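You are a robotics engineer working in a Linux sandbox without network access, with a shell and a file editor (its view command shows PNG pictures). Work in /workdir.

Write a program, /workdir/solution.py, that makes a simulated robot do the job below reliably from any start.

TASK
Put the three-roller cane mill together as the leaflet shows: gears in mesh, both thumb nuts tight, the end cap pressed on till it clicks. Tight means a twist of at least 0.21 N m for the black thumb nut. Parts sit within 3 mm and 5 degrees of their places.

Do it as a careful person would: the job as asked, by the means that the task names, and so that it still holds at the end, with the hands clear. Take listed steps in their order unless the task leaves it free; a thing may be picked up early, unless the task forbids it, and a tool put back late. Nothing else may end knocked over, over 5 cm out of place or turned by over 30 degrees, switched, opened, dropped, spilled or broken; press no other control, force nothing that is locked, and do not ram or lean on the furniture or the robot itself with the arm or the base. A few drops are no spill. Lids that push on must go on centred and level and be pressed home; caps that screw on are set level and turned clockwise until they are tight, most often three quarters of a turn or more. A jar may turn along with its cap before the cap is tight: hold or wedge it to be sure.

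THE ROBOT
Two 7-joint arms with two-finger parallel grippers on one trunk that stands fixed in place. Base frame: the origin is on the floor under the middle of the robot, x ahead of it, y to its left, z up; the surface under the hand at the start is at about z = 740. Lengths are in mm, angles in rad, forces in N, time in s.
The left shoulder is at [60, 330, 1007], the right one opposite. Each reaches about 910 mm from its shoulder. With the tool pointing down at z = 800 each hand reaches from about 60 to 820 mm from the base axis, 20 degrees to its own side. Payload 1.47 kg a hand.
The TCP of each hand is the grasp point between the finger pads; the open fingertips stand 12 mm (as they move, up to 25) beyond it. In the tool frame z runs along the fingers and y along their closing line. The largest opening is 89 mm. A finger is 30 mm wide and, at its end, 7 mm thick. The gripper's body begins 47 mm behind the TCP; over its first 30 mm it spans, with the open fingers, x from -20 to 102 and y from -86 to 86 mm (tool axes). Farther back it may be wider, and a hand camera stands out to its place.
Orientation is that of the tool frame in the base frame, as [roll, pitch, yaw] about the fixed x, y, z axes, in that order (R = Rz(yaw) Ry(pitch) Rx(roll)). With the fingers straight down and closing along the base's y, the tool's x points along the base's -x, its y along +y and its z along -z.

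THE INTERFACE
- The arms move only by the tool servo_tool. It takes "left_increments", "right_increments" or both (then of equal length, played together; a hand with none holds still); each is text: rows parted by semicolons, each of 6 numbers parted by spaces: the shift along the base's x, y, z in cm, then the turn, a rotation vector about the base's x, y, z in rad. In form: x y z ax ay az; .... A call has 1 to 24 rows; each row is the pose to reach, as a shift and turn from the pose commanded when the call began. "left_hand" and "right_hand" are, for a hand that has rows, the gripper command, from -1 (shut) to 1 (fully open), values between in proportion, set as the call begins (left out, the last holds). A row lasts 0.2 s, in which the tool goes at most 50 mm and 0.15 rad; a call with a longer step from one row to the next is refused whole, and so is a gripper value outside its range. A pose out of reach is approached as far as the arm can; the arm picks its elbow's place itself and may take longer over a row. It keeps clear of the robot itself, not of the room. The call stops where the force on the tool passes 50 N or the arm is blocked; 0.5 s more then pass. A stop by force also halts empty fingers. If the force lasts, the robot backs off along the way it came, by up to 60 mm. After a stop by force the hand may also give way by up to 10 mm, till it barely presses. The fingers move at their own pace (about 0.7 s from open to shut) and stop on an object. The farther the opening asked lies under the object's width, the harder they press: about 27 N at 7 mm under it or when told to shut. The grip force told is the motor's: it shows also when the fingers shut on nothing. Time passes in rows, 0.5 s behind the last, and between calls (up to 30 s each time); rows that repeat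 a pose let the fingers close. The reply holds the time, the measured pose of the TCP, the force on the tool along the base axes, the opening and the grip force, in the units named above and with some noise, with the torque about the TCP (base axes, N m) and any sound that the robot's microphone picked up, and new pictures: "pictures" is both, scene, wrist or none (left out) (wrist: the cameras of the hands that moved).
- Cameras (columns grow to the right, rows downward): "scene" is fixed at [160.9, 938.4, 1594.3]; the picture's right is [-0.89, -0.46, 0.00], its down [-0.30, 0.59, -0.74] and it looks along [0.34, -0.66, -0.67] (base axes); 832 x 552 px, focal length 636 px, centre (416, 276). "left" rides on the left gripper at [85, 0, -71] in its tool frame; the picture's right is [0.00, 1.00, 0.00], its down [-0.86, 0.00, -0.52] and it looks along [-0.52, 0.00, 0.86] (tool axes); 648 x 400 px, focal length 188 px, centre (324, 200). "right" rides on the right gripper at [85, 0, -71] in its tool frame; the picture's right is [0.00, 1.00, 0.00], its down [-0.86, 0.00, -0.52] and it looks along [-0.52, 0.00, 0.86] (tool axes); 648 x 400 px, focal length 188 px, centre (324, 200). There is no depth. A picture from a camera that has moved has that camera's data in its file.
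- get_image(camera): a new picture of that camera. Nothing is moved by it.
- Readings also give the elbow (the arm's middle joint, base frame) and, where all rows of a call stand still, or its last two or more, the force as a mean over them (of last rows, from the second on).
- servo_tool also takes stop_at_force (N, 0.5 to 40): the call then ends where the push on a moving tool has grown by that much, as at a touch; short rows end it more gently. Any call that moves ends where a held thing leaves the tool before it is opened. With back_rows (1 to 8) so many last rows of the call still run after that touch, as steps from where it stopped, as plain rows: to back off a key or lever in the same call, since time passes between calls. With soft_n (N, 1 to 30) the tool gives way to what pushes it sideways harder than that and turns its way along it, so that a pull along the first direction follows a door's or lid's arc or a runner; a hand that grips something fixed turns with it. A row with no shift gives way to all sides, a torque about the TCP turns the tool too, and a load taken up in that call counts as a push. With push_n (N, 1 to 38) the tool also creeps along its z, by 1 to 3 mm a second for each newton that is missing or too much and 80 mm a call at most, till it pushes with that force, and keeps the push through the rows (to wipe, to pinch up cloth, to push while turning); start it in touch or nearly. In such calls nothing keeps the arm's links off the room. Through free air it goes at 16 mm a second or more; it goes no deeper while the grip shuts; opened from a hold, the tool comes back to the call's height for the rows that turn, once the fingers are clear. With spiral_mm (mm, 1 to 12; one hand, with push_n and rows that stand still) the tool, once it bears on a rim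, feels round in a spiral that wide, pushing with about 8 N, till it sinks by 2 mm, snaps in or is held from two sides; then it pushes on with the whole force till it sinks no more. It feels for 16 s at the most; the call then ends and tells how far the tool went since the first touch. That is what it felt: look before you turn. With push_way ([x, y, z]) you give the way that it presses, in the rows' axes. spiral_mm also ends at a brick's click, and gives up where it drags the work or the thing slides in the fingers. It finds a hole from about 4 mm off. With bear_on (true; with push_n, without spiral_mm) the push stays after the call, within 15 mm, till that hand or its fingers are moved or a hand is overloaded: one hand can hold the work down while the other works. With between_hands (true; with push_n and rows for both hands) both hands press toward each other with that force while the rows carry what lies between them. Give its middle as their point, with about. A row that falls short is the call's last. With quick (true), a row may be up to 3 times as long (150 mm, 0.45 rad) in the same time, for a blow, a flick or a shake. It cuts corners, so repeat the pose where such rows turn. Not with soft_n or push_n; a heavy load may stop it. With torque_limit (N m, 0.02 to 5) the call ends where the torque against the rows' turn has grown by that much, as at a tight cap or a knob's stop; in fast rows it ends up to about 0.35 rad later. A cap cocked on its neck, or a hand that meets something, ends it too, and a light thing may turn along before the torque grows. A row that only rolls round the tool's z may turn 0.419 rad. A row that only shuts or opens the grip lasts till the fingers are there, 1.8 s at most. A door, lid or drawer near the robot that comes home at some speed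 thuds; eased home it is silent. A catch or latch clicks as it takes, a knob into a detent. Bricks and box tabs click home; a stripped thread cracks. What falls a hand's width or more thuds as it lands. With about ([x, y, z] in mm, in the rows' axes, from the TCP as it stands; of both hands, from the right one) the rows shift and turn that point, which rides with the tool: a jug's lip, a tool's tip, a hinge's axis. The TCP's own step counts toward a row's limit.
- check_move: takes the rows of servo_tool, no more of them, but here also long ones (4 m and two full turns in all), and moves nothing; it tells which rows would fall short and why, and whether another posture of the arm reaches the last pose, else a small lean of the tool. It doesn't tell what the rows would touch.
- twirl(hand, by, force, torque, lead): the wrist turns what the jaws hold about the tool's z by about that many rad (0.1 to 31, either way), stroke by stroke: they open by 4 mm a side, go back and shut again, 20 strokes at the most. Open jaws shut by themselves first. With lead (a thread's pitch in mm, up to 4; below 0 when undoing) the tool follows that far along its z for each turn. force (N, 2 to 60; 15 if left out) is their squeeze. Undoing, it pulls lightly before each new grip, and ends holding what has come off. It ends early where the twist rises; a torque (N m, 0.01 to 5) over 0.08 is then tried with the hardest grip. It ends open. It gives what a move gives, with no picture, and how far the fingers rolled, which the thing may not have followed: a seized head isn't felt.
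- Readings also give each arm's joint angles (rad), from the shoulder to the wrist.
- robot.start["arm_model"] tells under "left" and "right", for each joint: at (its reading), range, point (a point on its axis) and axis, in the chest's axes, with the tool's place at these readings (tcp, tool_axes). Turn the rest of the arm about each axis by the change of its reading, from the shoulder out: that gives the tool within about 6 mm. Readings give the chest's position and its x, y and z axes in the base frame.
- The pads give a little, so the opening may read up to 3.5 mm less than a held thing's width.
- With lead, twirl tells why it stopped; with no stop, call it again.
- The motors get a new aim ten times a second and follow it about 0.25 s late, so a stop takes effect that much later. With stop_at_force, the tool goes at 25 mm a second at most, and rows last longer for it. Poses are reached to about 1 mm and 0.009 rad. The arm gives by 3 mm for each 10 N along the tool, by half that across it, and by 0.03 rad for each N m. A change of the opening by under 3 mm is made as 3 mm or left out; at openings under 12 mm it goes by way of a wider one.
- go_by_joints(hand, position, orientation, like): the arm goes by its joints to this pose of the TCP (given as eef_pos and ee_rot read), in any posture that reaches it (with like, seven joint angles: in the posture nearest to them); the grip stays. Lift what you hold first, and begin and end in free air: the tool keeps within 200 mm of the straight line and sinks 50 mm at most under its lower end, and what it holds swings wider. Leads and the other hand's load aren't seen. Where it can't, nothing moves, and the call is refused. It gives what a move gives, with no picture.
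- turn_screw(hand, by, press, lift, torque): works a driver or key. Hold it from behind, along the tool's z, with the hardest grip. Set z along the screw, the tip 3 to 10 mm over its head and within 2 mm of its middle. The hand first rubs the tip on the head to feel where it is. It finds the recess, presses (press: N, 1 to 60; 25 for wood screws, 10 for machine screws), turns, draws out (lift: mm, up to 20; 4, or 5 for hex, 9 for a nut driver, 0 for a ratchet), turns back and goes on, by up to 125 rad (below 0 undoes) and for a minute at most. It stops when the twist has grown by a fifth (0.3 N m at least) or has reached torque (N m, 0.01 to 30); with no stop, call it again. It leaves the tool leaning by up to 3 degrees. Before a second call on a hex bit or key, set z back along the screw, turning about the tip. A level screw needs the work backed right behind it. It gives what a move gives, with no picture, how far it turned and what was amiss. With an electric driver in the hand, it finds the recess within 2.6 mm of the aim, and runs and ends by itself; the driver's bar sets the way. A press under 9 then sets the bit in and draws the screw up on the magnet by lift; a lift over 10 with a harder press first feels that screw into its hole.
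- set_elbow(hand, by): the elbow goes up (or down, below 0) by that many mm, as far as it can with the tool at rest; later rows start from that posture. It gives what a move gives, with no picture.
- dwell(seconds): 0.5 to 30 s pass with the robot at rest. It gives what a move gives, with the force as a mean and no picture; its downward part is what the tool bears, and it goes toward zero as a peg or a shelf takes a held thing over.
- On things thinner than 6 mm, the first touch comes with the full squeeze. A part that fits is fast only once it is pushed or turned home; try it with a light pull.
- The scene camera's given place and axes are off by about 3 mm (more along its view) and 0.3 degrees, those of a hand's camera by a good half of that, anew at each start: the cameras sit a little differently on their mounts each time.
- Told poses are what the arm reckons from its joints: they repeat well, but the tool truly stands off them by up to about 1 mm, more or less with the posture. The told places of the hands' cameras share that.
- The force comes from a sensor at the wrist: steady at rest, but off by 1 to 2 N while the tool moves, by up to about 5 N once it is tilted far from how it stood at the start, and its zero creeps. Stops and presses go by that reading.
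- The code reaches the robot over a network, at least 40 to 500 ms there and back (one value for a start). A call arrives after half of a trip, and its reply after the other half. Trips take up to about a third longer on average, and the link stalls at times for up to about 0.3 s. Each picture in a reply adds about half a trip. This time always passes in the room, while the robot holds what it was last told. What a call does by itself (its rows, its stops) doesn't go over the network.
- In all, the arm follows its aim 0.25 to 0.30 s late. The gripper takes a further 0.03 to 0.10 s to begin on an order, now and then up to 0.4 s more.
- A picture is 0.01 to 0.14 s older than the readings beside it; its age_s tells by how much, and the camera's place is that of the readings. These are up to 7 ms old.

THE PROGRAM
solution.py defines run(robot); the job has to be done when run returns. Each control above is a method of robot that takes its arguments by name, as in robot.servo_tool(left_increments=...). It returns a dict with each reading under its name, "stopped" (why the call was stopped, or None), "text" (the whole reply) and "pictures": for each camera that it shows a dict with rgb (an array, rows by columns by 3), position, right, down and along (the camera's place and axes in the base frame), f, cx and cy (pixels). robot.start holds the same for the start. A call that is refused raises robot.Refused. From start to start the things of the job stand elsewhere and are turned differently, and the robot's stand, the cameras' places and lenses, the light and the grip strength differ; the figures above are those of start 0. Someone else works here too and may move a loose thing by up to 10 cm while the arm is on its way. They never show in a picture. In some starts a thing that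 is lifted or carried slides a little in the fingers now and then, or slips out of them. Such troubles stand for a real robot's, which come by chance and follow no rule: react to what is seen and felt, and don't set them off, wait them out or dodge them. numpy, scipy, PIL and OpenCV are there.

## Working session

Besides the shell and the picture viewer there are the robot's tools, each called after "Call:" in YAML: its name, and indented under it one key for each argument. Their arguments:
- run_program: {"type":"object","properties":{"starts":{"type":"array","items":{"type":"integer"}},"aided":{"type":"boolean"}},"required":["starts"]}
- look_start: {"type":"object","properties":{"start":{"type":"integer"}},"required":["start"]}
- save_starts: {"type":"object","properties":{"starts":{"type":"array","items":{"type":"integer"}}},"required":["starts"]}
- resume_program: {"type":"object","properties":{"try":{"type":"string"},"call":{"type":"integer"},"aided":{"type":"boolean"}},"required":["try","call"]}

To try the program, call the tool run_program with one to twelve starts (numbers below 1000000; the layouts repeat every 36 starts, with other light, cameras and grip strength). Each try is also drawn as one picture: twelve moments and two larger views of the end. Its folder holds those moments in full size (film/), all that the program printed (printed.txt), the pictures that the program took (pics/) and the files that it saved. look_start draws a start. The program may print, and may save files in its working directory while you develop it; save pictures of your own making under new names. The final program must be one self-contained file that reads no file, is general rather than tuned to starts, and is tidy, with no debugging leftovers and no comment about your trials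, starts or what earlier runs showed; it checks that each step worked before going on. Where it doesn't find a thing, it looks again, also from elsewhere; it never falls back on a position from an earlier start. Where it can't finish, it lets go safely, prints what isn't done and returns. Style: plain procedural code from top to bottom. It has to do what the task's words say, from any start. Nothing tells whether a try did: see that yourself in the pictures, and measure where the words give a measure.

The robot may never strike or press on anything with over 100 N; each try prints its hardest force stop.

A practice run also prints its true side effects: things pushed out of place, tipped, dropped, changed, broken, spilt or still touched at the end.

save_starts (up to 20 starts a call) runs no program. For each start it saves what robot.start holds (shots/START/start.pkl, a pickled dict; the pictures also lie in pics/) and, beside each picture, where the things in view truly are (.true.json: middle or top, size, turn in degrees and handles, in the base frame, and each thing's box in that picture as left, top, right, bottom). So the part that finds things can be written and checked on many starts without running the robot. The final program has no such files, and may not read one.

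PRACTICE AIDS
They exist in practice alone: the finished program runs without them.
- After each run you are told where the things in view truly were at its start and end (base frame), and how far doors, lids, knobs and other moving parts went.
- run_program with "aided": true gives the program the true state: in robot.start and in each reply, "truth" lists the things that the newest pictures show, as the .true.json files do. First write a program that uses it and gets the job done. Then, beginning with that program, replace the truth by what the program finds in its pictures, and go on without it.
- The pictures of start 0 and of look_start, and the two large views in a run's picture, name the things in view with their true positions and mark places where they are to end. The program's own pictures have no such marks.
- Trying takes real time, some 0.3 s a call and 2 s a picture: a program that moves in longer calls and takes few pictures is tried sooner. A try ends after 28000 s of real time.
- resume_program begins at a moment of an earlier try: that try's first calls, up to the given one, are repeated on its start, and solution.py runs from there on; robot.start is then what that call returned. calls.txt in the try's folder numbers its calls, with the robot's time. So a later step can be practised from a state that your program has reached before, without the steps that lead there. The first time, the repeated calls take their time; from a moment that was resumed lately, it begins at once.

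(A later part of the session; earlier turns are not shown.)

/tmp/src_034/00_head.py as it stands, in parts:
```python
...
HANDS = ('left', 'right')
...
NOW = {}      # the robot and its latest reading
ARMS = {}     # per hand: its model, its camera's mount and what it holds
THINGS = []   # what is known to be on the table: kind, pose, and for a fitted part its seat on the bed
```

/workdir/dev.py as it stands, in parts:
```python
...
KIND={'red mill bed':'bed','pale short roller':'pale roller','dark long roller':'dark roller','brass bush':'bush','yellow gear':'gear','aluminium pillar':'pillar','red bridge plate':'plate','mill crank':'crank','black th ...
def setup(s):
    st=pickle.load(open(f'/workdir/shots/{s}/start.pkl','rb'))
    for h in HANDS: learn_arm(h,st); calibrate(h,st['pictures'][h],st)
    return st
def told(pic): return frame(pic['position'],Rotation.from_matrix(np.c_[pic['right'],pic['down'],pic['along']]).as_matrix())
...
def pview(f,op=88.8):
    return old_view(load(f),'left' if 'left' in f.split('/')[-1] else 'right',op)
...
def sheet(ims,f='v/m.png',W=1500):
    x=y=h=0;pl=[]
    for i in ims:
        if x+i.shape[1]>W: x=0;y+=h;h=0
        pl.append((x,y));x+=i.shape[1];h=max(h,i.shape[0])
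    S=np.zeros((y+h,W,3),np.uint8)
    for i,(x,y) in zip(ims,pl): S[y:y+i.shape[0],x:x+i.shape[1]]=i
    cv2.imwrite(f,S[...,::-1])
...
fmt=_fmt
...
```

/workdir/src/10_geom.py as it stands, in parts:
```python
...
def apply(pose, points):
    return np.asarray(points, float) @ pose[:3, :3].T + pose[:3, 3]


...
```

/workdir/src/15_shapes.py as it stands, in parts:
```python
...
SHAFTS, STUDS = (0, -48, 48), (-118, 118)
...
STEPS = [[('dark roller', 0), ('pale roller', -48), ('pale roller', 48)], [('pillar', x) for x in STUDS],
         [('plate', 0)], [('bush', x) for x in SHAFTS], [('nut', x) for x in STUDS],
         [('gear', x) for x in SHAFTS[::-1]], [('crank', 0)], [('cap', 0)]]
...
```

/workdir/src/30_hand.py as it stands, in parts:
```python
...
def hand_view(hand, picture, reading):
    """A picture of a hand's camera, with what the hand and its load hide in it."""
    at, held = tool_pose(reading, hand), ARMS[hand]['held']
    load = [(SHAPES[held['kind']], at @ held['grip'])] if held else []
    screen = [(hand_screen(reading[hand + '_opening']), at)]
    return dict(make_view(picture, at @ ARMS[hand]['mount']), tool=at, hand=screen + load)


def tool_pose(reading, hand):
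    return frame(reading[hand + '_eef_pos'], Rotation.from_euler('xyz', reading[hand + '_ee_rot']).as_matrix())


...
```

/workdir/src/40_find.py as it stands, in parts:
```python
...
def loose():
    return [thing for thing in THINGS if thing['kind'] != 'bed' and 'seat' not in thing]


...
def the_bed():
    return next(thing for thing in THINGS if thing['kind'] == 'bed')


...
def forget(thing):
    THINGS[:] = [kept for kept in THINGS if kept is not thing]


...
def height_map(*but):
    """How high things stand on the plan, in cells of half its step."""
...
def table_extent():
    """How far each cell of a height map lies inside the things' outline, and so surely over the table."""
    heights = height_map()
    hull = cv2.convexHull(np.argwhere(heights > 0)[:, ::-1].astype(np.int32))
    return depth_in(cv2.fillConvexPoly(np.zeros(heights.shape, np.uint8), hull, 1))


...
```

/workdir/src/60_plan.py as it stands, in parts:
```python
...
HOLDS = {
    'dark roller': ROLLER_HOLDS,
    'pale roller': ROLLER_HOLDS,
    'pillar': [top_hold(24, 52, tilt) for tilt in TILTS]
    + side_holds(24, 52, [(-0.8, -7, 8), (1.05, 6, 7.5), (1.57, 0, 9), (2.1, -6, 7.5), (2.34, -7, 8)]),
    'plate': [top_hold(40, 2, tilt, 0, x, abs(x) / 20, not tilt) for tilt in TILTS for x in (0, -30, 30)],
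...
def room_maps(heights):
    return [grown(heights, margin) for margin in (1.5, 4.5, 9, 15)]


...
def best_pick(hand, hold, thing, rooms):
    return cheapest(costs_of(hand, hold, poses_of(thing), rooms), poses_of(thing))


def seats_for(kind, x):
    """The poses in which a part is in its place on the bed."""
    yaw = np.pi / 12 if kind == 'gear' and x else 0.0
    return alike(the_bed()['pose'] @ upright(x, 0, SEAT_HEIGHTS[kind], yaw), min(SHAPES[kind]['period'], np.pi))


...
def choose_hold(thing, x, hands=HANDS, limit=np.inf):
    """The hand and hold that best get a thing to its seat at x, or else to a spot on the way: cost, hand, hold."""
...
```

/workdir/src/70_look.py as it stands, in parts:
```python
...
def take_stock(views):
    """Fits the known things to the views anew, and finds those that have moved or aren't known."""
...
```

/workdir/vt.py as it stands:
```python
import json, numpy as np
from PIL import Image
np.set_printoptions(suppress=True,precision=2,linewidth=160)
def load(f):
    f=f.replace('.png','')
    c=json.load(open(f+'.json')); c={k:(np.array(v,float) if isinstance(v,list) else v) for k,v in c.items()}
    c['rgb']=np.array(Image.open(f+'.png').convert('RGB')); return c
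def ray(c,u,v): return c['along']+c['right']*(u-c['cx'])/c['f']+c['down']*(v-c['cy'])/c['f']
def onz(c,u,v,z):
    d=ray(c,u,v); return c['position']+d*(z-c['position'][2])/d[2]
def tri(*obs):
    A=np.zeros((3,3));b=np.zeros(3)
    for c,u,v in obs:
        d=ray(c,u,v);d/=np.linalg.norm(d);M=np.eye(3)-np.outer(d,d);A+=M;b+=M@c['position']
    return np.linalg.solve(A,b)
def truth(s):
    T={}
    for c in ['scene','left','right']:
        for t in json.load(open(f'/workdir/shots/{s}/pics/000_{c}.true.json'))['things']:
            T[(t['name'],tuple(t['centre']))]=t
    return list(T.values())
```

```bash
cd /workdir; nproc; time ./py tplan.py 29 101; ./py - <<'E'
from dev import *
import json
for s in (101,):
    for f in glob.glob(f'shots/{s}/pics/*.true.json'):
        j=json.load(open(f)); 
        print(f, type(j), [ (t['name'],t['centre']) for t in (j if isinstance(j,list) else j.get('things',[])) if 'leaf' in t['name'] or 'hold' in t['name']])
E
sed -n 880,1130p solution.py
```

```text
2
29 <631.0 216.0 7 -89 l far 618 unseen [] SLIDE plate [-21.21, 21.21, 0.0] 12s (bush l 10) (bush l 12) (nut l 10) (nut r 9) (gear r 9) (gear r 9) (gear r 10) 66s
101 <631.0 216.0 7 -89 l far 618 unseen [] SLIDE plate [-21.21, 21.21, 0.0] 14s (bush l 10) (bush l 11) (nut l 10) (nut r 9) (gear r 9) (gear r 9) (gear r 10) 83s
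shots/101/pics/000_scene.true.json <class 'dict'> []
shots/101/pics/000_right.true.json <class 'dict'> []
shots/101/pics/000_left.true.json <class 'dict'> []
            break
        pose = shifted(pose, 3 * inward / norm(inward))
    return pose


def grown(heights, margin):
    size = 2 * round(margin * 2 / PLAN_STEP) + 1
    return cv2.dilate(heights, cv2.getStructuringElement(cv2.MORPH_ELLIPSE, (size, size)))


def wary_heights():
    """Heights to keep above in free air, which allow for loose parts having been moved."""
    fixed = [thing for thing in THINGS if thing['kind'] in ('bed', 'leaflet') or 'seat' in thing]
    return np.maximum(grown(height_map(), 20), cv2.dilate(height_map(*fixed), np.ones((141, 141))))


def clearance(points, poses, heights):
    """For each pose, how high the points that ride with it stay over a height map."""
    result = []
    for k in range(0, len(poses), 100):
        some = np.array(poses[k:k + 100])
        moved = points @ some[:, :3, :3].transpose(0, 2, 1) + some[:, None, :3, 3]
        result.append((moved[..., 2] - TABLE - heights[cells_of(moved)]).min(1))
    return np.concatenate(result)


def act(control, **arguments):
    NOW['reading'] = getattr(NOW['robot'], control)(**arguments)
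    return NOW['reading']


def tool(hand):
    return tool_pose(NOW['reading'], hand)


def gap(hand):
    return NOW['reading'][hand + '_opening']


def holding(hand):
    held = ARMS[hand]['held']
    return held is not None and abs(gap(hand) - held['width']) < 4


def laden_cloud(hand):
    """Points all over a hand and what it holds; a tall part is taken to have slid down in the fingers."""
    points, held = hand_cloud(gap(hand)), ARMS[hand]['held']
    if not held:
        return points
    shape = SHAPES[held['kind']]
    return np.vstack([points, apply(held['grip'], shape['cloud'][::3]) - 14 * shape['tall'] * tool(hand)[2, :3]])


def follow(hand, poses, step=45.0, opening=None, commanded=None, **options):
    """Leads the tool through poses, step mm a row at the most. Returns why it was stopped, or None.

    commanded is the pose last asked for, where the tool may be held off it.
    """
    path = [tool(hand) if commanded is None else commanded]
    for pose in poses:
        last = path[-1]
        shift, turn = (pose - last)[:3, 3], rot_vector(pose[:3, :3] @ last[:3, :3].T)
        count = int(max(norm(shift) / step, norm(turn) / 0.125)) + 1
        path += [frame(last[:3, 3] + shift * k / count, rot(turn * k / count) @ last[:3, :3])
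                 for k in range(1, count + 1)]
    if opening is not None:
        options[hand + '_hand'] = float(np.clip(2 * opening / FULL_OPENING - 1, -1, 1))
    for k in range(0, len(path) - 1, 24):
        rows = [np.r_[(pose - path[k])[:3, 3] / 10, rot_vector(pose[:3, :3] @ path[k][:3, :3].T)]
                for pose in path[k + 1:k + 25]]
        options[hand + '_increments'] = '; '.join(' '.join('%.4f' % value for value in row) for row in rows)
        stopped = act('servo_tool', **options)['stopped']
        if stopped:
            break
    if ARMS[hand]['held'] and not holding(hand):
        raise RuntimeError('the %s slipped out of the fingers' % ARMS[hand]['held']['kind'])
    return stopped


def ways_along(poses):
    """How far it is to each pose from the first; a turn counts as a way too."""
    moves = np.diff(poses, axis=0)
    return np.r_[0, np.cumsum(np.maximum(norm(moves[:, :3, 3], axis=1), 130 * norm(moves[:, :3, :3], axis=(1, 2))))]


def lifted(hand, poses, points, heights):
    """A path raised till the points that ride with it clear the heights."""
    ways = ways_along(poses * [[1], [1], [0], [1]])
    for _ in range(3):
        levels = poses[:, 2, 3] + np.maximum(0, 15 - clearance(points, poses, heights))
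        levels = (levels - 1.5 * np.abs(ways - ways[:, None])).max(1)
        poses = np.array([raised(hand, pose, level) for pose, level in zip(poses, levels)])
    return poses


def low_paths(hand, even, points):
    """Paths for carrying a part, first those from which it would fall least far and onto the bare table."""
    held, heights, paths = ARMS[hand]['held'], grown(height_map(), 18), []
    aside, phase = np.cross(UP, (even[-1] - even[0])[:3, 3]), np.linspace(0, np.pi, len(even))
    for bow, sway in shift_grid(steps(0.45, 0.15), steps(0.15, 0.15))[:, :2]:
        path = even.copy()
        path[:, :3, 3] += np.outer(bow * np.sin(phase) + sway * np.sin(2 * phase), aside)
        path[1:-1, 2, 3] = TABLE
        path = lifted(hand, path, points, heights)
        part = (path @ held['grip']) @ np.r_[SHAPES[held['kind']]['middle'], 1]
        under = cells_of(part)
        risk = 40 + part[:, 2] - TABLE + 100 * (heights[under] > 0) + 10 * np.maximum(0, 20 - NOW['table'][under])
        paths.append((risk[1:] @ np.diff(ways_along(path * [[1], [1], [0], [1]])), path))
    return [path for _, path in sorted(paths, key=lambda p: p[0])]


def travel(hand, goal, opening=None):
    """Goes over everything to a pose in free air: with a part low and slowly, else high and fast."""
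    start, points, held = tool(hand), laden_cloud(hand), ARMS[hand]['held']
    if opening is not None:
        points = np.vstack([points, hand_cloud(opening)])
    ends, roll = solve_joints(hand, [start, goal])[0], NOW['reading'][hand + '_joint angles'][6]
    ends[0, 6] = roll + wrap(ends[0, 6] - roll)
    count = int(ways_along(forward(hand, np.linspace(*ends, 41))[0])[-1] / (16 if held else 30)) + 2
    even = np.array([start, *forward(hand, np.linspace(*ends, count + 1))[0][1:-1], goal])
    for path in low_paths(hand, even, points) if held else [lifted(hand, even, points, wary_heights())]:
        if not held or solve_joints(hand, path[1:-1])[1].all():
            break
    else:
        path = lifted(hand, even, points, wary_heights())
    up, down = ([raised(hand, pose, z)
                 for z in np.linspace(pose[2, 3], top[2, 3], int((top - pose)[2, 3] / 45) + 2)[1:]]
                for pose, top in ((start, path[0]), (goal, path[-1])))
    go_along(hand, [*up, *path], [*down[::-1], goal], 22 if held else 45, opening)


def go_along(hand, path, descent, step, opening=None):
    """Follows a path in free air, and then a descent; that is made by feel if it ends close to things."""
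    goal, points = descent[-1], np.vstack([laden_cloud(hand), hand_cloud(opening or gap(hand))])
    tight = clearance(points, [goal], grown(height_map(), 12))[0] < 0
    if (follow(hand, path if tight else path + descent, step, opening)
            or tight and follow(hand, descent, 10, stop_at_force=12)):
        raise RuntimeError('the %s arm was stopped on its way' % hand)
    if not arrived(hand, goal) and (follow(hand, [goal], 10, stop_at_force=12) or not arrived(hand, goal)):
        raise RuntimeError('the %s arm fell short' % hand)


def arrived(hand, goal):
    miss = inv(goal) @ tool(hand)
    return norm(miss[:3, 3]) < 5 and norm(rot_vector(miss[:3, :3])) < 0.04


def look(hand):
    reply = NOW['robot'].get_image(camera=hand)
    if not ARMS[hand]['calibrated'] and gap(hand) > FULL_OPENING - 3:
        calibrate(hand, reply['pictures'][hand], NOW['reading'])
    view = hand_view(hand, reply['pictures'][hand], NOW['reading'])
    return view


def outward(hand, place):
    way = place - ARMS[hand]['shoulder']
    return np.arctan2(way[1], way[0])


def park(hand):
    """Takes a hand out of the way, and unwinds its shoulder if that has twisted."""
    place = ARMS[hand]['shoulder'] + [400, 190 * np.sign(ARMS[hand]['shoulder'][1]), 60]
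    pose = frame(place, hand_turn(outward(hand, place)))
    if not arrived(hand, pose):
        travel(hand, pose)
    if twisted(hand):
        try:
            act('go_by_joints', hand=hand, position=place.tolist(), like=solve_joints(hand, [pose])[0][0].tolist(),
                orientation=Rotation.from_matrix(pose[:3, :3]).as_euler('xyz').tolist())
        except NOW['robot'].Refused:
            print('The %s arm stays twisted for now.' % hand)


def twisted(hand):
    return abs(NOW['reading'][hand + '_joint angles'][2]) > 1.0


def make_way(hand):
    """Gets both arms ready for this one to work."""
    park(other_hand(hand))
    if twisted(hand):
        park(hand)


def other_hand(hand):
    return HANDS[hand == 'left']


# ---------------------------------------------------------------- choosing how to hold and where to put

def make_hold(width, point, tilt, across, depth, yaw=0.0, cost=4.0, seats=False):
    """A way to hold a part by a width: its point lies across from the pads' middle, and depth behind their tips.

    grip is the part's pose in the tool frame. seats tells whether the part can be fitted so.
    """
    turn = hand_turn(yaw, tilt)
    return dict(grip=inv(frame(point - turn @ [across, 0, finger_reach(width) - depth], turn)),
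                width=width, cost=cost, seats=seats, failures=dict.fromkeys(HANDS, 0))


def top_hold(width, floor, tilt=0.0, yaw=0.0, x=0.0, cost=0.0, seats=True):
    """A hold from above at x, with the fingertips down to floor."""
    across = max(-8, -16 * tilt)
    height = floor + 5 * np.cos(tilt) + (11 + across) * np.sin(tilt) + 4
    return make_hold(width, np.array([x, 0, height]), tilt, across, 8, yaw, cost + 4 * tilt, seats)


def side_holds(width, z, rows, x=0.0, yaw=0.0):
    """Holds across a round part's axis, for one that lies or is upside down; each row gives tilt, across and depth."""
    return [make_hold(width, np.array([x, 0, z]), *row, yaw, 4 + k / 4) for k, row in enumerate(rows)]


TILTS = (0.0, 0.25, 0.5, 0.7)
ROLLER_HOLDS = [top_hold(16, 79, tilt) for tilt in TILTS] + side_holds(
    45.4, 52, [(-0.8, 0, 14.5), (1.05, 0, 14.5), (1.57, 0, 14.5), (2.0, 0, 14.5), (2.34, 0, 14.5), (-1.15, 0, 14.5)])
HOLDS = {
    'dark roller': ROLLER_HOLDS,
    'pale roller': ROLLER_HOLDS,
    'pillar': [top_hold(24, 52, tilt) for tilt in TILTS]
    + side_holds(24, 52, [(-0.8, -7, 8), (1.05, 6, 7.5), (1.57, 0, 9), (2.1, -6, 7.5), (2.34, -7, 8)]),
    'plate': [top_hold(40, 2, tilt, 0, x, abs(x) / 20, not tilt) for tilt in TILTS for x in (0, -30, 30)],
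    'bush': [top_hold(32, 13.5)] + [top_hold(32, 8, tilt, seats=False) for tilt in TILTS[1:]]
    + side_holds(32, 17.5, [(1.57, 0, 10), (1.21, 0, 9), (2.1, -4, 9), (-1.0, -4, 9)])
    + side_holds(22, 5, [(-1.99, -9, 4.5), (np.pi, 0, 6), (-2.6, -8, 5)]),
    'nut': [top_hold(32, 4, tilt) for tilt in TILTS]
    + side_holds(31.4, 9.5, [(1.57, -5, 8), (2.1, -5, 8), (-1.0, -5, 8)])
    + side_holds(31.4, 7.5, [(-1.99, -9, 4.5), (np.pi, 0, 5.5), (-2.6, -9, 4.5)]),
    'gear': [top_hold(54.8, 1.5, tilt, k * np.pi / 6, seats=not tilt) for tilt in TILTS for k in range(3)],
    'crank': [top_hold(16, 5, tilt, np.pi, 31, seats=not tilt) for tilt in TILTS]
    + [top_hold(16, 6, tilt, yaw, 45, 2, False) for tilt in TILTS for yaw in (0, np.pi)]
    + [hold for yaw in (np.pi / 2, -np.pi / 2)
       for hold in side_holds(24, 44, [(1.05, 6, 7.5), (1.57, 0, 9), (2.1, -6, 7.5), (-1.0, -6, 7.5)], 118, yaw)],
    'cap': [top_hold(22, 3, tilt, seats=not tilt) for tilt in TILTS]
    + side_holds(22, 7, [(1.57, -6, 7), (2.1, -7, 6), (-1.0, -7, 6), (-1.99, -9, 4.5), (np.pi, 0, 7), (-2.6, -9, 4.5)]),
}
# How each part may be turned when it is put down. A squat one that is let go at a lean falls onto its foot.
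PITCHES = {'dark roller': (0, np.pi / 2), 'pale roller': (0, np.pi / 2), 'pillar': (0, np.pi / 2), 'plate': (0,),
           'gear': (0,), 'bush': (0, 0.42, np.pi / 2, 1.21, np.pi), 'nut': (0, 0.6, np.pi / 2, np.pi),
           'cap': (0, 0.6, np.pi / 2, 1.77, np.pi)}
LANDINGS = {kind: [(0, sign * pitch, 0) for pitch in pitches for sign in ((1, -1) if 0 < pitch < 3 else (1,))]
            for kind, pitches in PITCHES.items()}
LANDINGS['crank'] = [rot_vector(rest[:3, :3]) for rest in SHAPES['crank']['rests'][1:]]
SPARE_OPENING = 14
REGRIP = 8.0       # the cost of putting a part down and taking it anew
STROKE = 1.5       # how far a nut is turned in one grip
CRANK_WAY = heading(-0.9)  # the bed's ends are alike; the crank is put over the one to the right, as in the leaflet


def alike(pose, period, ends=(np.eye(4),)):
    """A part's pose, and those turned about its axis, or end for end, that are as good."""
real	2m30.059s
user	2m13.844s
sys	0m2.252s
```

```bash
cd /workdir; grep -n "def calibrate" -A32 solution.py; grep -n "def hand_view" -A14 solution.py; grep -n "^STEPS" -B3 -A14 solution.py; grep -n "def height_map" -A30 solution.py; grep -n "def spare_reach" -A14 solution.py
```

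```text
455:def calibrate(hand, picture, reading):
456-    """Finds from the open fingers in its picture where a hand's camera sits, and notes if they were plain to see."""
457-    axes = Rotation.from_matrix(np.c_[picture['right'], picture['down'], picture['along']]).as_matrix()
458-    told, shape = make_view(picture, frame(picture['position'], axes)), finger_edges(reading[hand + '_opening'])
459-    shifts = shift_grid(steps(6, 0.75), steps(6, 0.75), steps(15, 1.5), axes)
460-    pose, _ = search(shape, tool_pose(reading, hand), [told], shifts)
461-    pose, share = refine(shape, pose, [told], [3, 3, 6, 0, 0, 0], axes=axes)
462-    ARMS[hand]['mount'] = inv(pose) @ told['pose']
463-    ARMS[hand]['calibrated'] = share > 0.55
464-
465-
466-def hand_view(hand, picture, reading):
467-    """A picture of a hand's camera, with what the hand and its load hide in it."""
468-    at, held = tool_pose(reading, hand), ARMS[hand]['held']
469-    load = [(SHAPES[held['kind']], at @ held['grip'])] if held else []
470-    screen = [(hand_screen(reading[hand + '_opening']), at)]
471-    return dict(make_view(picture, at @ ARMS[hand]['mount']), tool=at, hand=screen + load)
472-
473-
474-def tool_pose(reading, hand):
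475-    return frame(reading[hand + '_eef_pos'], Rotation.from_euler('xyz', reading[hand + '_ee_rot']).as_matrix())
476-
477-
478-def hand_cloud(opening):
479-    """Points all over a hand, in the tool frame."""
480-    tip, fingers, links = finger_reach(opening) + 1, [], []
481-    for s in (1, -1):
482-        y = s * opening / 2
483-        fingers += [box(-15, 15, y, y + s * 8, tip - 7, tip), box(-15, 15, y, y + s * 15, tip - 15, tip - 6.5)]
484-        links += [box(-15, 15, y, y + s * 15, tip - 45, tip - 15), box(-18, 18, y, y + s * 44, tip - 70, tip - 35)]
485-    body = [box(-24, 24, -66, 66, -77, -44), box(20, 85, -8, 8, -125, -75), box(65, 110, -18, 18, -115, -54)]
486-    wrist = [box(-40, 40, -66, 66, -150, -77), cylinder(52, -210, -150), cylinder(68, -320, -210)]
487-    return np.vstack([cloud(fingers, 4.5), cloud(links + body, 9), cloud(wrist, 16)])
466:def hand_view(hand, picture, reading):
467-    """A picture of a hand's camera, with what the hand and its load hide in it."""
468-    at, held = tool_pose(reading, hand), ARMS[hand]['held']
469-    load = [(SHAPES[held['kind']], at @ held['grip'])] if held else []
470-    screen = [(hand_screen(reading[hand + '_opening']), at)]
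471-    return dict(make_view(picture, at @ ARMS[hand]['mount']), tool=at, hand=screen + load)
472-
473-
474-def tool_pose(reading, hand):
475-    return frame(reading[hand + '_eef_pos'], Rotation.from_euler('xyz', reading[hand + '_ee_rot']).as_matrix())
476-
477-
478-def hand_cloud(opening):
479-    """Points all over a hand, in the tool frame."""
480-    tip, fingers, links = finger_reach(opening) + 1, [], []
281-SUNLIGHT = 1.4  # how much lighter a stuff may be beside the glare of a sunbeam
282-
283-# The leaflet's steps: each part's kind, and where along the bed it goes.
284:STEPS = [[('dark roller', 0), ('pale roller', -48), ('pale roller', 48)], [('pillar', x) for x in STUDS],
285-         [('plate', 0)], [('bush', x) for x in SHAFTS], [('nut', x) for x in STUDS],
286-         [('gear', x) for x in SHAFTS[::-1]], [('crank', 0)], [('cap', 0)]]
287-SEAT_HEIGHTS = {'dark roller': 16, 'pale roller': 16, 'pillar': 20, 'plate': 94, 'bush': 95, 'nut': 108,
288-                'gear': 117, 'crank': 129, 'cap': 148}
289-
290-
291-# ---------------------------------------------------------------- fitting shapes to pictures
292-
293-def make_view(picture, pose):
294-    """A picture with the pose of its camera."""
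295-    image = cv2.GaussianBlur(np.asarray(picture['rgb'], np.float32), (0, 0), 0.6)
296-    return dict(image=image, size=np.array(image.shape[1::-1]), f=picture['f'], hand=[],
297-                centre=np.array([picture['cx'], picture['cy']]) - 0.5, pose=pose, back=inv(pose), eye=pose[:3, 3])
298-
606:def height_map(*but):
607-    """How high things stand on the plan, in cells of half its step."""
608-    heights = np.zeros(2 * np.array(PLAN.shape[:2]), np.float32)
609-    for thing in THINGS:
610-        if not any(thing is other for other in but):
611-            points = apply(thing['pose'], SHAPES[thing['kind']]['cloud'])
612-            np.maximum.at(heights, cells_of(points), points[:, 2] - TABLE)
613-    return cv2.morphologyEx(heights, cv2.MORPH_CLOSE, np.ones((3, 3), np.uint8))
614-
615-
616-def table_extent():
617-    """How far each cell of a height map lies inside the things' outline, and so surely over the table."""
618-    heights = height_map()
619-    hull = cv2.convexHull(np.argwhere(heights > 0)[:, ::-1].astype(np.int32))
620-    return depth_in(cv2.fillConvexPoly(np.zeros(heights.shape, np.uint8), hull, 1))
621-
622-
623-def depth_in(cells):
624-    return cv2.distanceTransform(np.uint8(cells), cv2.DIST_L2, 5) * PLAN_STEP / 2
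625-
626-
627-def cells_of(points):
628-    return tuple(np.clip(np.rint((points[..., k] - PLAN[0, 0, k]) * (2 / PLAN_STEP)).astype(int),
629-                         0, 2 * PLAN.shape[k] - 1) for k in (0, 1))
630-
631-
632-def bare_places(views):
633-    """The cells of the plan where nothing known stands, and that have the table's colour around them."""
634-    taken = height_map()[::2, ::2] > 0
635-    table = cv2.morphologyEx(np.uint8(taken | (plan_of(views, 'table', [0])[0] > 0.4)), cv2.MORPH_OPEN, np.ones((5, 5)))
636-    return (cv2.morphologyEx(table, cv2.MORPH_CLOSE, np.ones((25, 25))) > 0) & ~taken
867:def spare_reach(hand, poses):
868-    """How much farther from the shoulder the wrist could be."""
869-    way, along = wrists(poses) - ARMS[hand]['shoulder'], poses[..., :3, 2]
870-    ahead = (way * along).sum(-1)
871-    return 642 - np.hypot(np.sqrt((way * way).sum(-1) - ahead ** 2) - 76, ahead)
872-
873-
874-def raised(hand, pose, height):
875-    """The pose at another height, drawn toward the shoulder as far as the arm's reach demands."""
876-    pose = shifted(pose, UP * (height - pose[2, 3]))
877-    inward = (ARMS[hand]['shoulder'] - pose[:3, 3]) * [1, 1, 0]
878-    for _ in range(100):
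879-        if spare_reach(hand, pose) > 0:
880-            break
881-        pose = shifted(pose, 3 * inward / norm(inward))
```

```bash
cd /workdir; cat > /tmp/b.py <<'E'
from dev import *
KIND['wooden roller holder']='rack'
st=setup(101); NOW['reading']=st; NOW.update(missed=[],faults=[],surveys=0)
d='runs/035_start101/pics/'
print({h:list(ARMS[h].keys()) for h in HANDS})
for h in HANDS: ARMS[h]['told mount']=inv(tool_pose(st,h))@told(st['pictures'][h])
num=lambda p:int(p.split('/')[-1].split('_')[0])
fs=sorted([f for f in glob.glob(d+'*.png') if 'scene' not in f],key=num)
first=[pview(f) for f in fs[2:6]]
THINGS.clear(); take_stock([hand_view(h,st['pictures'][h],st) for h in HANDS]+first)
for t in THINGS: print(t['kind'],fmt(t['pose']))
NOW['table']=table_extent()
b=the_bed()
for t in THINGS[:]:
    if t['kind'] in ('dark roller','pale roller','pillar','plate','bush','nut'): forget(t)
for step in STEPS[:4]:
    for k,x in step:
        seat=seats_for(k,x)[0]; THINGS.append(dict(kind=k,pose=seat,seat=inv(b['pose'])@seat))
xs=sorted(STUDS,key=lambda x:apply(b['pose'],[x,0,0])[1]); seat=seats_for('nut',xs[0])[0]; THINGS.append(dict(kind='nut',pose=seat,seat=inv(b['pose'])@seat))
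for grp in ([480,483,485,487],[494,497,499,501],[555,558,561,563]):
    V=[pview(f) for f in fs if num(f) in grp]
    take_stock(V); print(grp)
    for t in THINGS:
        if 'seat' not in t: print('  ',t['kind'],fmt(t['pose']))
    n=[t for t in loose() if t['kind']=='nut'][0]
    print(choose_hold(n,xs[1])[:2]); 
    rooms=room_maps(height_map(n))
    print([(h,[round(best_pick(h,ho,n,rooms)[0],1) for ho in HOLDS['nut'][:4]]) for h in HANDS])
    pickle.dump((THINGS,NOW['table']),open(f'/tmp/st101_{grp[0]}.pkl','wb'))
    forget(n)
E
time ./py /tmp/b.py
```

```text
{'left': ['at', 'limits', 'points', 'axes', 'held', 'tool', 'shoulder', 'mount', 'calibrated'], 'right': ['at', 'limits', 'points', 'axes', 'held', 'tool', 'shoulder', 'mount', 'calibrated']}
bed <629.6 213.7 740.3|0.0 0.0 90.8>
plate <538.9 284.9 741.1|0.0 0.0 89.8>
leaflet <850.4 289.3 741.6|0.0 -60.0 -3.5>
rack <708.2 546.2 740.1|0.0 0.0 90.0>
dark roller <768.5 443.5 739.5|0.0 0.0 0.0>
pale roller <593.0 527.8 739.3|0.0 0.0 0.0>
pale roller <623.8 652.7 739.5|0.0 0.0 0.0>
block <532.4 -73.0 740.0|0.0 0.0 -0.2>
crank <493.5 16.9 740.1|0.0 5.3 7.9>
gear <759.4 -198.3 740.5|0.0 0.0 11.9>
gear <707.8 -79.8 740.1|0.0 0.0 6.3>
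gear <556.3 -194.1 740.3|0.0 0.0 -18.1>
bush <821.1 569.0 740.1|0.0 0.0 -0.0>
bush <768.6 224.5 739.8|0.0 0.0 -0.0>
bush <518.4 610.1 739.4|0.0 0.0 0.0>
nut <735.1 87.4 740.3|0.0 0.0 0.0>
nut <651.0 -179.9 740.1|0.0 0.0 0.0>
cap <447.4 -99.1 740.1|0.0 0.0 0.0>
pillar <453.1 547.2 739.8|0.0 0.0 0.0>
pillar <834.2 157.5 753.7|179.7 89.2 86.0>Traceback (most recent call last):
  File "/tmp/b.py", line 22, in <module>
    take_stock(V); print(grp)
    ~~~~~~~~~~^^^
  File "/workdir/src/70_look.py", line 21, in take_stock
    fit_mill(chosen)
    ~~~~~~~~^^^^^^^^
  File "/workdir/src/70_look.py", line 143, in fit_mill
    [dev_draw('mill', view, [(shape, pose)]) for view in views[-1:]]  #DEV
     ~~~~~~~~^^^^^^^^^^^^^^^^^^^^^^^^^^^^^^^
  File "/workdir/src/05_dev.py", line 35, in dev_draw
    cv2.putText(im, view['name'][:3] + ' ' + tag, (2, 12), 0, .45, (255, 255, 255))
                    ~~~~^^^^^^^^
KeyError: 'name'

real	0m46.148s
user	0m40.165s
sys	0m1.042s
```

```bash
cd /workdir; sed -i 's/^st=setup(101)/dev_draw=lambda *a,**k:None\nimport dev; dev.dev_draw=dev_draw\nst=setup(101)/' /tmp/b.py; time ./py /tmp/b.py | tail -45
```

```text
bush <518.4 610.1 739.4|0.0 0.0 0.0>
nut <735.1 87.4 740.3|0.0 0.0 0.0>
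nut <651.0 -179.9 740.1|0.0 0.0 0.0>
cap <447.4 -99.1 740.1|0.0 0.0 0.0>
pillar <453.1 547.2 739.8|0.0 0.0 0.0>
pillar <834.2 157.5 753.7|179.7 89.2 86.0>
[480, 483, 485, 487]
   bed <629.8 213.3 740.1|0.0 0.0 90.8>
   leaflet <842.2 287.6 742.3|0.0 -60.0 -3.7>
   rack <708.2 546.7 739.6|0.0 0.0 90.1>
   block <533.0 -73.4 740.4|0.0 0.0 -0.2>
   crank <493.3 16.4 741.9|0.0 5.8 7.9>
   gear <759.2 -198.5 741.1|0.0 0.0 12.2>
   gear <707.8 -80.0 740.4|0.0 0.0 6.2>
   gear <555.9 -194.4 740.6|0.0 0.0 -18.7>
   cap <447.0 -99.2 740.4|0.0 0.0 0.0>
   nut <734.9 87.5 740.2|0.0 0.0 0.0>
(np.float64(9.953357528130464), 'left')
[('left', [np.float64(inf), np.float64(0.5), np.float64(1.6), np.float64(1.7)]), ('right', [np.float64(inf), np.float64(inf), np.float64(2.4), np.float64(1.8)])]
[494, 497, 499, 501]
   bed <629.6 213.9 740.0|0.0 0.0 90.7>
   leaflet <842.2 286.7 743.0|0.0 -60.0 -3.8>
   rack <708.2 546.6 739.8|0.0 0.0 89.9>
   block <533.2 -73.2 740.8|0.0 0.0 0.1>
   crank <493.2 16.5 742.2|0.0 5.7 7.8>
   gear <759.1 -198.0 741.4|0.0 0.0 12.6>
   gear <707.5 -79.9 741.0|0.0 0.0 6.2>
   gear <555.9 -194.2 741.1|0.0 0.0 -18.8>
   cap <447.2 -99.2 740.7|0.0 0.0 -0.0>
   nut <735.0 87.4 740.3|0.0 0.0 0.0>
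(np.float64(9.816159564488741), 'left')
[('left', [np.float64(inf), np.float64(0.4), np.float64(0.6), np.float64(0.7)]), ('right', [np.float64(inf), np.float64(inf), np.float64(2.4), np.float64(1.8)])]
[555, 558, 561, 563]
   bed <629.7 213.8 740.0|0.0 0.0 90.8>
   leaflet <841.7 286.8 744.0|0.0 -60.0 -3.7>
   rack <708.2 546.3 739.8|0.0 0.0 90.1>
   block <532.9 -73.1 740.9|0.0 0.0 -0.2>
   crank <493.4 16.7 741.9|0.0 5.5 7.9>
   gear <758.9 -197.8 741.8|0.0 0.0 12.0>
   gear <707.4 -79.6 741.0|0.0 0.0 6.4>
   gear <555.9 -193.7 741.5|0.0 0.0 -18.7>
   cap <447.4 -98.8 740.9|0.0 0.0 -0.0>
   nut <734.8 87.5 740.2|0.0 0.0 0.0>
(np.float64(9.953419043855279), 'left')
[('left', [np.float64(inf), np.float64(0.5), np.float64(1.6), np.float64(1.7)]), ('right', [np.float64(inf), np.float64(inf), np.float64(2.4), np.float64(1.8)])]
real	1m14.029s
user	1m3.710s
sys	0m1.248s
```

```bash
cd /workdir; cat > /tmp/a.py <<'E'
from dev import *
d='runs/035_start101/pics/'
num=lambda p:int(p.split('/')[-1].split('_')[0])
fs=sorted([f for f in glob.glob(d+'*.png') if 'scene' not in f],key=num)
ims=[]
for f in fs:
    if num(f)>480: break
    j=json.load(open(f[:-4]+'.json'))
    print(f.split('/')[-1][:-4],np.round(j['position']).astype(int).tolist(),end='; ')
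    im=cv2.imread(f)[...,::-1].copy()
    im=(255*(im/255)**.7).astype(np.uint8)
    im=cv2.resize(im,None,fx=.255,fy=.255,interpolation=cv2.INTER_AREA)
    cv2.putText(im,f.split('/')[-1][:5],(5,15),0,.45,(255,255,0),1); ims.append(im)
sheet(ims,W=1500)
E
./py /tmp/a.py; sed -n 490,605p solution.py; sed -n 636,800p solution.py
```

```text
000_left [266, 171, 1201]; 000_right [345, -171, 1137]; 010_right [635, -131, 1149]; 016_left [604, 109, 1150]; 018_left [664, 399, 1150]; 021_left [585, 650, 1149]; 024_left [769, 446, 1022]; 027_left [832, 428, 986]; 031_left [832, 428, 936]; 041_right [614, -110, 1149]; 045_left [582, 130, 1150]; 048_left [643, 420, 1150]; 050_left [562, 669, 1150]; 053_left [594, 531, 1001]; 055_left [654, 470, 965]; 059_left [653, 469, 916]; 064_left [632, 166, 973]; 066_left [632, 77, 953]; 073_left [631, 84, 976]; 075_left [563, 167, 996]; 078_left [626, 654, 1001]; 080_left [646, 572, 965]; 083_left [645, 572, 915]; 088_left [630, 263, 1048]; 091_left [588, 196, 954]; 097_left [588, 190, 974]; 100_left [570, 298, 997]; 106_right [460, 177, 976]; 108_right [473, 179, 932]; 112_right [469, 180, 881]; 116_right [584, -11, 811]; 124_right [528, 88, 992]; 129_left [525, 91, 1021]; 132_left [598, 48, 965]; 136_left [599, 48, 915]; 139_left [632, 218, 1034]; 143_left [675, 142, 952]; 149_left [676, 140, 979]; 151_left [572, 181, 1019]; 154_left [455, 550, 956]; 156_left [536, 527, 922]; 159_left [536, 526, 888]; 164_left [634, 98, 1063]; 166_left [654, 16, 1018]; 175_left [654, 16, 956]; 177_left [566, 79, 956]; 179_left [448, 316, 956]; 181_left [489, 242, 922]; 184_left [489, 241, 888]; 188_left [630, 334, 958]; 190_left [673, 261, 1018]; 199_left [673, 261, 957]; 201_left [570, 299, 957]; 203_left [540, 289, 896]; 206_left [583, 213, 875]; 211_left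 [519, 265, 896]; 214_left [525, 182, 860]; 217_left [525, 182, 837]; 220_left [562, 215, 997]; 222_left [702, 217, 999]; 225_left [631, 131, 1008]; 232_left [631, 131, 979]; 234_left [562, 215, 970]; 236_left [520, 612, 904]; 239_left [541, 531, 870]; 242_left [541, 530, 849]; 247_left [631, 214, 998]; 249_left [589, 143, 1020]; 255_left [590, 143, 995]; 257_left [571, 249, 978]; 259_left [770, 227, 904]; 262_left [786, 164, 890]; 265_left [786, 163, 866]; 269_left [552, 210, 889]; 276_left [490, 228, 933]; 278_left [492, 230, 904]; 280_left [562, 185, 870]; 284_left [564, 186, 850]; 290_right [638, -160, 1149]; 293_left [608, 79, 1150]; 295_left [666, 369, 1150]; 297_left [587, 620, 1150]; 300_left [492, 232, 904]; 302_left [514, 149, 870]; 305_left [514, 150, 849]; 308_left [633, 167, 1007]; 311_left [654, 86, 998]; 316_left [653, 87, 995]; 318_left [565, 149, 980]; 320_left [821, 573, 918]; 322_left [861, 581, 906]; 330_right [654, -107, 1149]; 333_left [623, 132, 1150]; 335_left [682, 424, 1150]; 337_left [603, 672, 1150]; 340_left [881, 555, 934]; 342_left [841, 567, 902]; 345_left [840, 568, 868]; 349_left [547, 532, 893]; 355_left [588, 558, 933]; 358_left [589, 560, 903]; 360_left [663, 600, 870]; 363_left [663, 601, 850]; 371_right [606, -137, 1149]; 374_left [575, 104, 1150]; 376_left [634, 394, 1150]; 378_left [554, 643, 1150]; 381_right [416, -207, 1069]; 383_right [686, -306, 1070]; 388_right [664, -10, 1069]; 391_left [380, 12, 1070]; 393_left [663, 157, 1071]; 395_left [396, 323, 1069]; 397_left [723, 458, 1070]; 399_left [389, 676, 1071]; 401_left [627, 725, 1070]; 403_left [513, 271, 906]; 406_left [534, 186, 869]; 409_left [535, 187, 849]; 412_left [630, 264, 992]; 414_left [652, 183, 1000]; 419_left [652, 183, 992]; 421_left [564, 245, 979]; 427_right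 [653, -178, 1076]; 429_right [652, -94, 861]; 432_right [652, -94, 838]; 437_right [436, 196, 863]; 443_right [478, 122, 930]; 447_left [477, 125, 896]; 450_left [551, 80, 861]; 453_left [551, 82, 839]; 456_left [631, 100, 959]; 458_left [707, 142, 970]; 472_left [617, 12, 994]; 474_left [565, 109, 1014]; 476_left [736, 91, 1047]; 480_right [660, -147, 1149]; def hand_turn(yaw, tilt=0.0):
    """The fingers point down, or by tilt toward yaw; the camera is on the side of yaw."""
    return rot(UP * yaw) @ rot((0, -tilt, 0)) @ np.diag([1.0, -1, -1])


# ---------------------------------------------------------------- finding things

PLAN_STEP = 3.0
PLAN = np.stack(np.meshgrid(np.arange(205, 960, PLAN_STEP), np.arange(-450, 900, PLAN_STEP), [TABLE],
                            indexing='ij'), -1)[:, :, 0]


def bodies(*but):
    return [(SHAPES[t['kind']], t['pose']) for t in THINGS if not any(t is b for b in but)]


def loose():
    return [thing for thing in THINGS if thing['kind'] != 'bed' and 'seat' not in thing]


def fitted():
    return [thing for thing in THINGS if 'seat' in thing]


def the_bed():
    return next(thing for thing in THINGS if thing['kind'] == 'bed')


def middle_of(thing):
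    return apply(thing['pose'], SHAPES[thing['kind']]['middle'])


def top_of(thing):
    return apply(thing['pose'], SHAPES[thing['kind']]['cloud'])[:, 2].max()


def open_seats(step):
    """Those parts of a step of the leaflet that are not fitted yet."""
    return [(kind, x) for kind, x in step
            if not any(t['kind'] == kind and abs(t['seat'][0, 3] - x) < 9 for t in fitted())]


def next_step():
    return next((step for step in STEPS if open_seats(step)), None)


def forget(thing):
    THINGS[:] = [kept for kept in THINGS if kept is not thing]


def seen(view, points, others):
    """Which of the points the view shows."""
    result = in_picture(view, project(view, points)) & (apply(view['back'], points)[:, 2] > 15)
    result[result] = ~hidden(points[result], view['eye'], view['hand'] + others, 1.5)
    return result


def stuff_maps(view):
    """For each stuff, how likely it is at each pixel."""
    if 'stuffs' not in view:
        image = np.log(view['image'] + 6)
        spots = shift_grid(np.arange(300, 800, 12), np.arange(-300, 750, 12), [TABLE])
        spots = spots[seen(view, spots, bodies())]
        spots = spots[np.argsort(norm(spots - view['eye'], axis=1))[:1200]]
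        table = sample(image, project(view, spots)) if len(spots) > 50 else image.reshape(-1, 3)
        r, g, b = np.moveaxis(image - np.median(table, 0), 2, 0)
        colour, odds = np.dstack([(r + g + b) / 3, r - g, g - b]), {}
        glare = np.uint8((view['image'].mean(2) > 238) & (colour[..., 0] > 0.4))
        glare = cv2.morphologyEx(glare, cv2.MORPH_OPEN, np.ones((4, 4)))
        sunny = cv2.dilate(glare, np.ones((47, 47)))
        for stuff, (mean, spread) in COLOURS.items():
            off = colour - np.float32(mean)
            off[..., 0] -= sunny * np.clip(off[..., 0], 0, SUNLIGHT)
            odds[stuff] = (1 + ((off / np.float32(spread)) ** 2).sum(2) / 6) ** -5
        odds['table'] += 5 * glare
        total = sum(odds.values()) + 1e-4
        view['stuffs'] = {stuff: odds[stuff] / total for stuff in odds}
    return view['stuffs']


def pixel_worth(view, stuff=None):
    """How much each pixel tells of what is new: most from straight above, and nothing where a known thing is.

    Given a stuff, only those known things are left out that might be taken for it.
    """
    if 'worth' not in view:
        pixels = np.stack(np.meshgrid(*[np.arange(1.5, n, 4) for n in view['size']]), -1)
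        rays = np.dstack([(pixels - view['centre']) / view['f'], np.ones(pixels.shape[:2])]) @ view['pose'][:3, :3].T
        free = ~hidden(view['eye'] + 300 * rays.reshape(-1, 3), view['eye'], view['hand'], 3)
        worth = free.reshape(rays.shape[:2]) * np.maximum(0, -rays[..., 2] / norm(rays, axis=2)) ** 3
        view['worth'] = cv2.resize(worth.astype(np.float32), tuple(view['size']))
    worth = view['worth'].copy()
    for shape, pose in bodies():
        for solid in shape['solids']:
            rims = apply(pose, along_lines(solid_lines(solid, np.zeros(3))[:2], 3)[0])
            rims = rims[apply(view['back'], rims)[:, 2] > 15]
            if len(rims) and (stuff is None or solid['stuff'] in (stuff, 'steel', None)):
                cv2.fillConvexPoly(worth, cv2.convexHull(np.rint(project(view, rims)).astype(np.int32)), 0)
    return worth


def plan_of(views, stuff, heights, perched=False):
    """Plans of the table that tell where the views agree on a stuff at each of the heights."""
    totals = np.zeros((len(heights), *PLAN.shape[:2], 2), np.float32)
    for view in views:
        worth = pixel_worth(view, stuff if perched else None)
        both = np.dstack([stuff_maps(view)[stuff] * worth, worth])
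        lens = np.array([[view['f'], 0, view['centre'][0]], [0, view['f'], view['centre'][1]], [0, 0, 1]])
        for total, height in zip(totals, heights):
            cells = np.array([[0, PLAN_STEP, PLAN[0, 0, 0]], [PLAN_STEP, 0, PLAN[0, 0, 1]],
                              [0, 0, TABLE + height], [0, 0, 1]])
            total += cv2.warpPerspective(both, lens @ view['back'][:3] @ cells, PLAN.shape[1::-1],
                                         flags=cv2.INTER_LINEAR | cv2.WARP_INVERSE_MAP)
    return totals[..., 0] / (totals[..., 1] + 0.02)


    return (cv2.morphologyEx(table, cv2.MORPH_CLOSE, np.ones((25, 25))) > 0) & ~taken


def guesses(shape, rest, views):
    """Rough poses in which a shape, in one of its rests, covers patches of its own colour."""
    stuff = shape['marks'][0][0]
    patches = [apply(rest, cloud([solid], 4.0)) for solid in shape['solids'] if solid['stuff'] == stuff]
    centre = max(patches, key=len).mean(0) * [1, 1, 0]
    heights = {round(h / 4) * 4 for h in np.percentile(patches[0][:, 2], (35, 80))}
    free = bare_places(views) if shape['radius'] < 100 else height_map()[::2, ::2] == 0
    plan = plan_of(views, stuff, heights).mean(0) * free
    period = shape['period'] if rest[2, 2] > 0.9 else 2 * np.pi
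    yaws = np.arange(0, period - 0.01, np.pi / 12) if period > 2 else [0.0]
    half = int(norm((np.vstack(patches) - centre)[:, :2], axis=1).max() / PLAN_STEP) + 7
    plan, fits = np.pad(plan, half, 'edge'), []
    for yaw in yaws:
        inside, hole = np.zeros((2, 2 * half + 1, 2 * half + 1), np.float32)
        for patch in patches:
            cells = ((patch - centre) @ rot(UP * yaw).T)[:, 1::-1] / PLAN_STEP + half
            cv2.fillConvexPoly(inside, cv2.convexHull(np.rint(cells).astype(np.int32)), 1)
        around = cv2.dilate(inside, np.ones((9, 9))) - inside
        hole[half, half] = 0.4 * shape['shiny'] * rest[2, 2]
        pattern = inside / inside.sum() - (1.6 if stuff == 'black' else 0.5) * around / around.sum() - hole
        fits.append(cv2.matchTemplate(plan, pattern, cv2.TM_CCORR))
    fit = np.max(fits, 0) * free
    poses, first = [], fit.max()
    for _ in range(7 if half < 20 else 4):
        peak = np.unravel_index(fit.argmax(), fit.shape)
        if fit[peak] < max(0.06, 0.3 * first):
            break
        yaw = yaws[np.argmax([f[peak] for f in fits])]
        poses += [frame(PLAN[peak], UP * (yaw + flip)) @ frame(-centre) @ rest
                  for flip in ((0, np.pi) if period > 4 else (0,))]
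        fit[norm(PLAN - PLAN[peak], axis=2) < max(25, half * PLAN_STEP * 0.6)] = 0
    return poses


def marks_of(shape, pose):
    """Points of a shape, by the stuff that they show. A shiny part shows its own only where it faces up."""
    marks = [(stuff, apply(pose, points)) for stuff, points in shape['marks']]
    points = np.vstack([points for _, points in marks])
    return [(marks[0][0], points[points[:, 2] > points[:, 2].max() - 6])] if shape['shiny'] else marks


def best_views(shape, pose, views, others, count):
    """Those of the views that show a shape best."""
    marks = marks_of(shape, pose)[0][1]
    worth = np.array([seen(view, marks, others).mean() / norm(view['eye'] - marks.mean(0)) for view in views])
    return [views[k] for k in np.argsort(-worth)[:count] if worth[k] > 0.3 * worth.max()]


def colour_match(shape, pose, views, others):
    """How well the colours bear out a shape at a pose, from 0 to 1; None if it is out of sight."""
    chances = []
    for stuff, marks in marks_of(shape, pose):
        values = [sample(stuff_maps(view)[stuff], project(view, marks[seen(view, marks, others)])) for view in views]
        if sum(map(len, values)) > 0.3 * len(marks):
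            chances.append(np.concatenate(values).mean())
    return chances[0] * (0.5 + 0.5 * np.mean(chances[1:] or [1])) if chances else None


def likeness(shape, pose, views, others):
    """How well colours and edges bear out a shape at a pose: about 0.5 if it is there, near 0 if not."""
    edges = edge_scores(shape, pose, views, [pose], others)[0]
    return np.sqrt((colour_match(shape, pose, views, others) or 0) * max(0, edges))


def settle(shape, pose, views, others, reach=9.0, swing=0.15):
    """Fits a thing that rests on the table, from a pose that is up to reach and swing off."""
    free = shape['period'] > 0 or abs(pose[2, 2]) < 0.95
    about = apply(pose, max((marks for _, marks in shape['marks'] if _ == shape['marks'][0][0]), key=len).mean(0))
    step = min(norm(view['eye'] - about) for view in views) / 130
    length = norm(apply(pose, shape['cloud'][::7]) - about, axis=1).max()
    swing = np.pi / 4 if 0 < shape['period'] < 2 else swing
    turns = np.outer(steps(swing * free, 1.5 * step / length), UP)
    pose, _ = search(shape, pose, views, shift_grid(steps(reach, step), steps(reach, step)), turns, others, about)
    along = pose[:3, 0] if shape['period'] or not free else pose[:3, 2]
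    tips = len(shape['rests']) > 1 and free
    spread = [5, 5, 1.5 if tips else 0.5, 0, 0.03 * tips, 0.1 * free]
    return refine(shape, pose, views, spread, others, rot(UP * np.arctan2(along[1], along[0])))[0]


def rests_about(shape, pose):
    """The poses in which a part may have come to rest with its middle where that of the pose is."""
    place = np.r_[apply(pose, shape['middle'])[:2], TABLE]
    return [frame(place, UP * yaw) @ shifted(rest, -apply(rest, shape['middle']) * [1, 1, 0])
            for rest in shape['rests'] for yaw in (np.arange(0, 6.2, np.pi / 6) if quarter_turns(rest) == 1 else [0])]


def identify(shape, pose, views, others):
    """Fits a squat part, which may have come to rest in any way, near a pose."""
    fits = [settle(shape, rest, views, others, 9, 0.26) for rest in rests_about(shape, pose)]
    return max(fits, key=lambda fit: edge_scores(shape, fit, views, [fit], others)[0] + 0.03 * quarter_turns(fit))


def clashes(shape, pose, others):
    """Whether a shape at a pose would reach into the table or into other things."""
    points = apply(pose, np.vstack([marks for _, marks in shape['marks']]))
    return (points[:, 2].min() < TABLE - 4
            or any((distance(other['solids'], at, points) < -0.5).mean() > 0.08 for other, at in others))


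def find(kind, views, hints=(), sure=1.0):
    """Adds to THINGS the missing ones of a kind that the views show so surely; hints are likely poses."""
    shape, others, found = SHAPES[kind], bodies(), []
    rests = shape['rests'][:1] if shape['squat'] else shape['rests']
    for pose in [*hints, *(pose for rest in rests for pose in guesses(shape, rest, views))]:
        chosen = best_views(shape, pose, views, others, 3)
        if chosen and not clashes(shape, pose, others):
            pose = settle(shape, pose, chosen, others)
            if shape['squat'] and 0.2 < likeness(shape, pose, chosen, others) < LEAST_LIKENESS[kind] + 0.1:
                pose = identify(shape, pose, chosen, others)
            off_table = apply(pose, shape['middle'])[0] < NOW.get('front', 0)
            found.append((likeness(shape, pose, chosen, others) * (0.65 if off_table else 1), pose))
    for score, pose in sorted(found, key=lambda f: -f[0] * 0.7 ** times_missed(kind, f[1])):
        if score > sure * LEAST_LIKENESS[kind] and lacking(kind) and not clashes(shape, pose, bodies()):
            THINGS.append(dict(kind=kind, pose=pose))


def perches(kind, views):
    """Places on or against known things where the views agree on the colour of a part, the likeliest first."""
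    shape, levels = SHAPES[kind], np.arange(8, 160, 6)
    size = int(np.median(shape['solids'][0]['half']) * 1.6 / PLAN_STEP) | 1
    beside = grown(height_map(*(thing for thing in THINGS if thing['kind'] == 'leaflet')), 20)[::2, ::2]
    fits = np.array([cv2.blur(plan, (size, size)) - 0.5 * cv2.blur(plan, (3 * size, 3 * size))
                     for plan in plan_of(views, shape['marks'][0][0], levels, True)])
    fits *= (beside > 0) & (levels[:, None, None] < beside + 40)
    fit, places = fits.max(0), []
    while len(places) < 3 and fit.max() > 0.05:
        peak = np.unravel_index(fit.argmax(), fit.shape)
        places.append(PLAN[peak] + UP * levels[fits[:, peak[0], peak[1]].argmax()])
        fit[norm(PLAN - PLAN[peak], axis=2) < 50] = 0
    return places


def jiggled(poses, shape, reach, count, dice):
    """For each pose so many others, in which the shape's points are about reach away."""
    moves = np.tile(np.eye(4), (count, 1, 1))
    turns, shifts = dice.normal(size=(2, count - 1, 3)) * reach / 1.5
    moves[1:, :3, :3] = Rotation.from_rotvec(turns / norm(shape['cloud'].std(0))).as_matrix()
    moves[1:, :3, 3] = shape['middle'] - moves[1:, :3, :3] @ shape['middle'] + shifts
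    return poses[..., None, :, :] @ moves


def fit_anyhow(shape, place, views, others):
    """Fits a part near a place however it is turned: many poses by its colours, and the best of them by its edges."""
    dice = np.random.default_rng(0)
    marks = [(stuff, points[::len(points) // 25 + 1]) for stuff, points in shape['marks']]
    poses = np.array([frame(place, turn) @ frame(-marks[0][1].mean(0))
                      for turn in Rotation.random(150, dice).as_matrix()])
    maps = [(view, stuff_maps(view)[stuff] * (pixel_worth(view, stuff) > 0), points)
            for view in views for stuff, points in marks]
    for reach in (14, 10, 7, 5, 3):
        tries = jiggled(poses, shape, reach, 30, dice)
        turns, places = tries[..., :3, :3].swapaxes(2, 3), tries[..., None, :3, 3]
        scores = sum(sample(chances, project(view, points @ turns + places)).mean(2) for view, chances, points in maps)
        poses = tries[np.arange(len(tries)), scores.argmax(1)]
    fits = list(poses[np.argsort(-scores.max(1))[:36]])
    level = [rest for rest in rests_about(shape, fits[0]) if quarter_turns(rest) != 1] * 3
    fits += [shifted(rest, place - apply(rest, marks[0][1].mean(0))) for rest in level]
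    for reach in (3.5, 2.5, 1.5):
        tries = [jiggled(fit, shape, reach, 300, dice) for fit in fits]
        fits = [some[edge_scores(shape, some[0], views, some, others).argmax()] for some in tries]
        fits = sorted(fits, key=lambda fit: -likeness(shape, fit, views, others))[:len(fits) // 2]
    fits = [refine(shape, fit, views, [2, 2, 2, 0.1, 0.1, 0.1], others)[0] for fit in fits]
```

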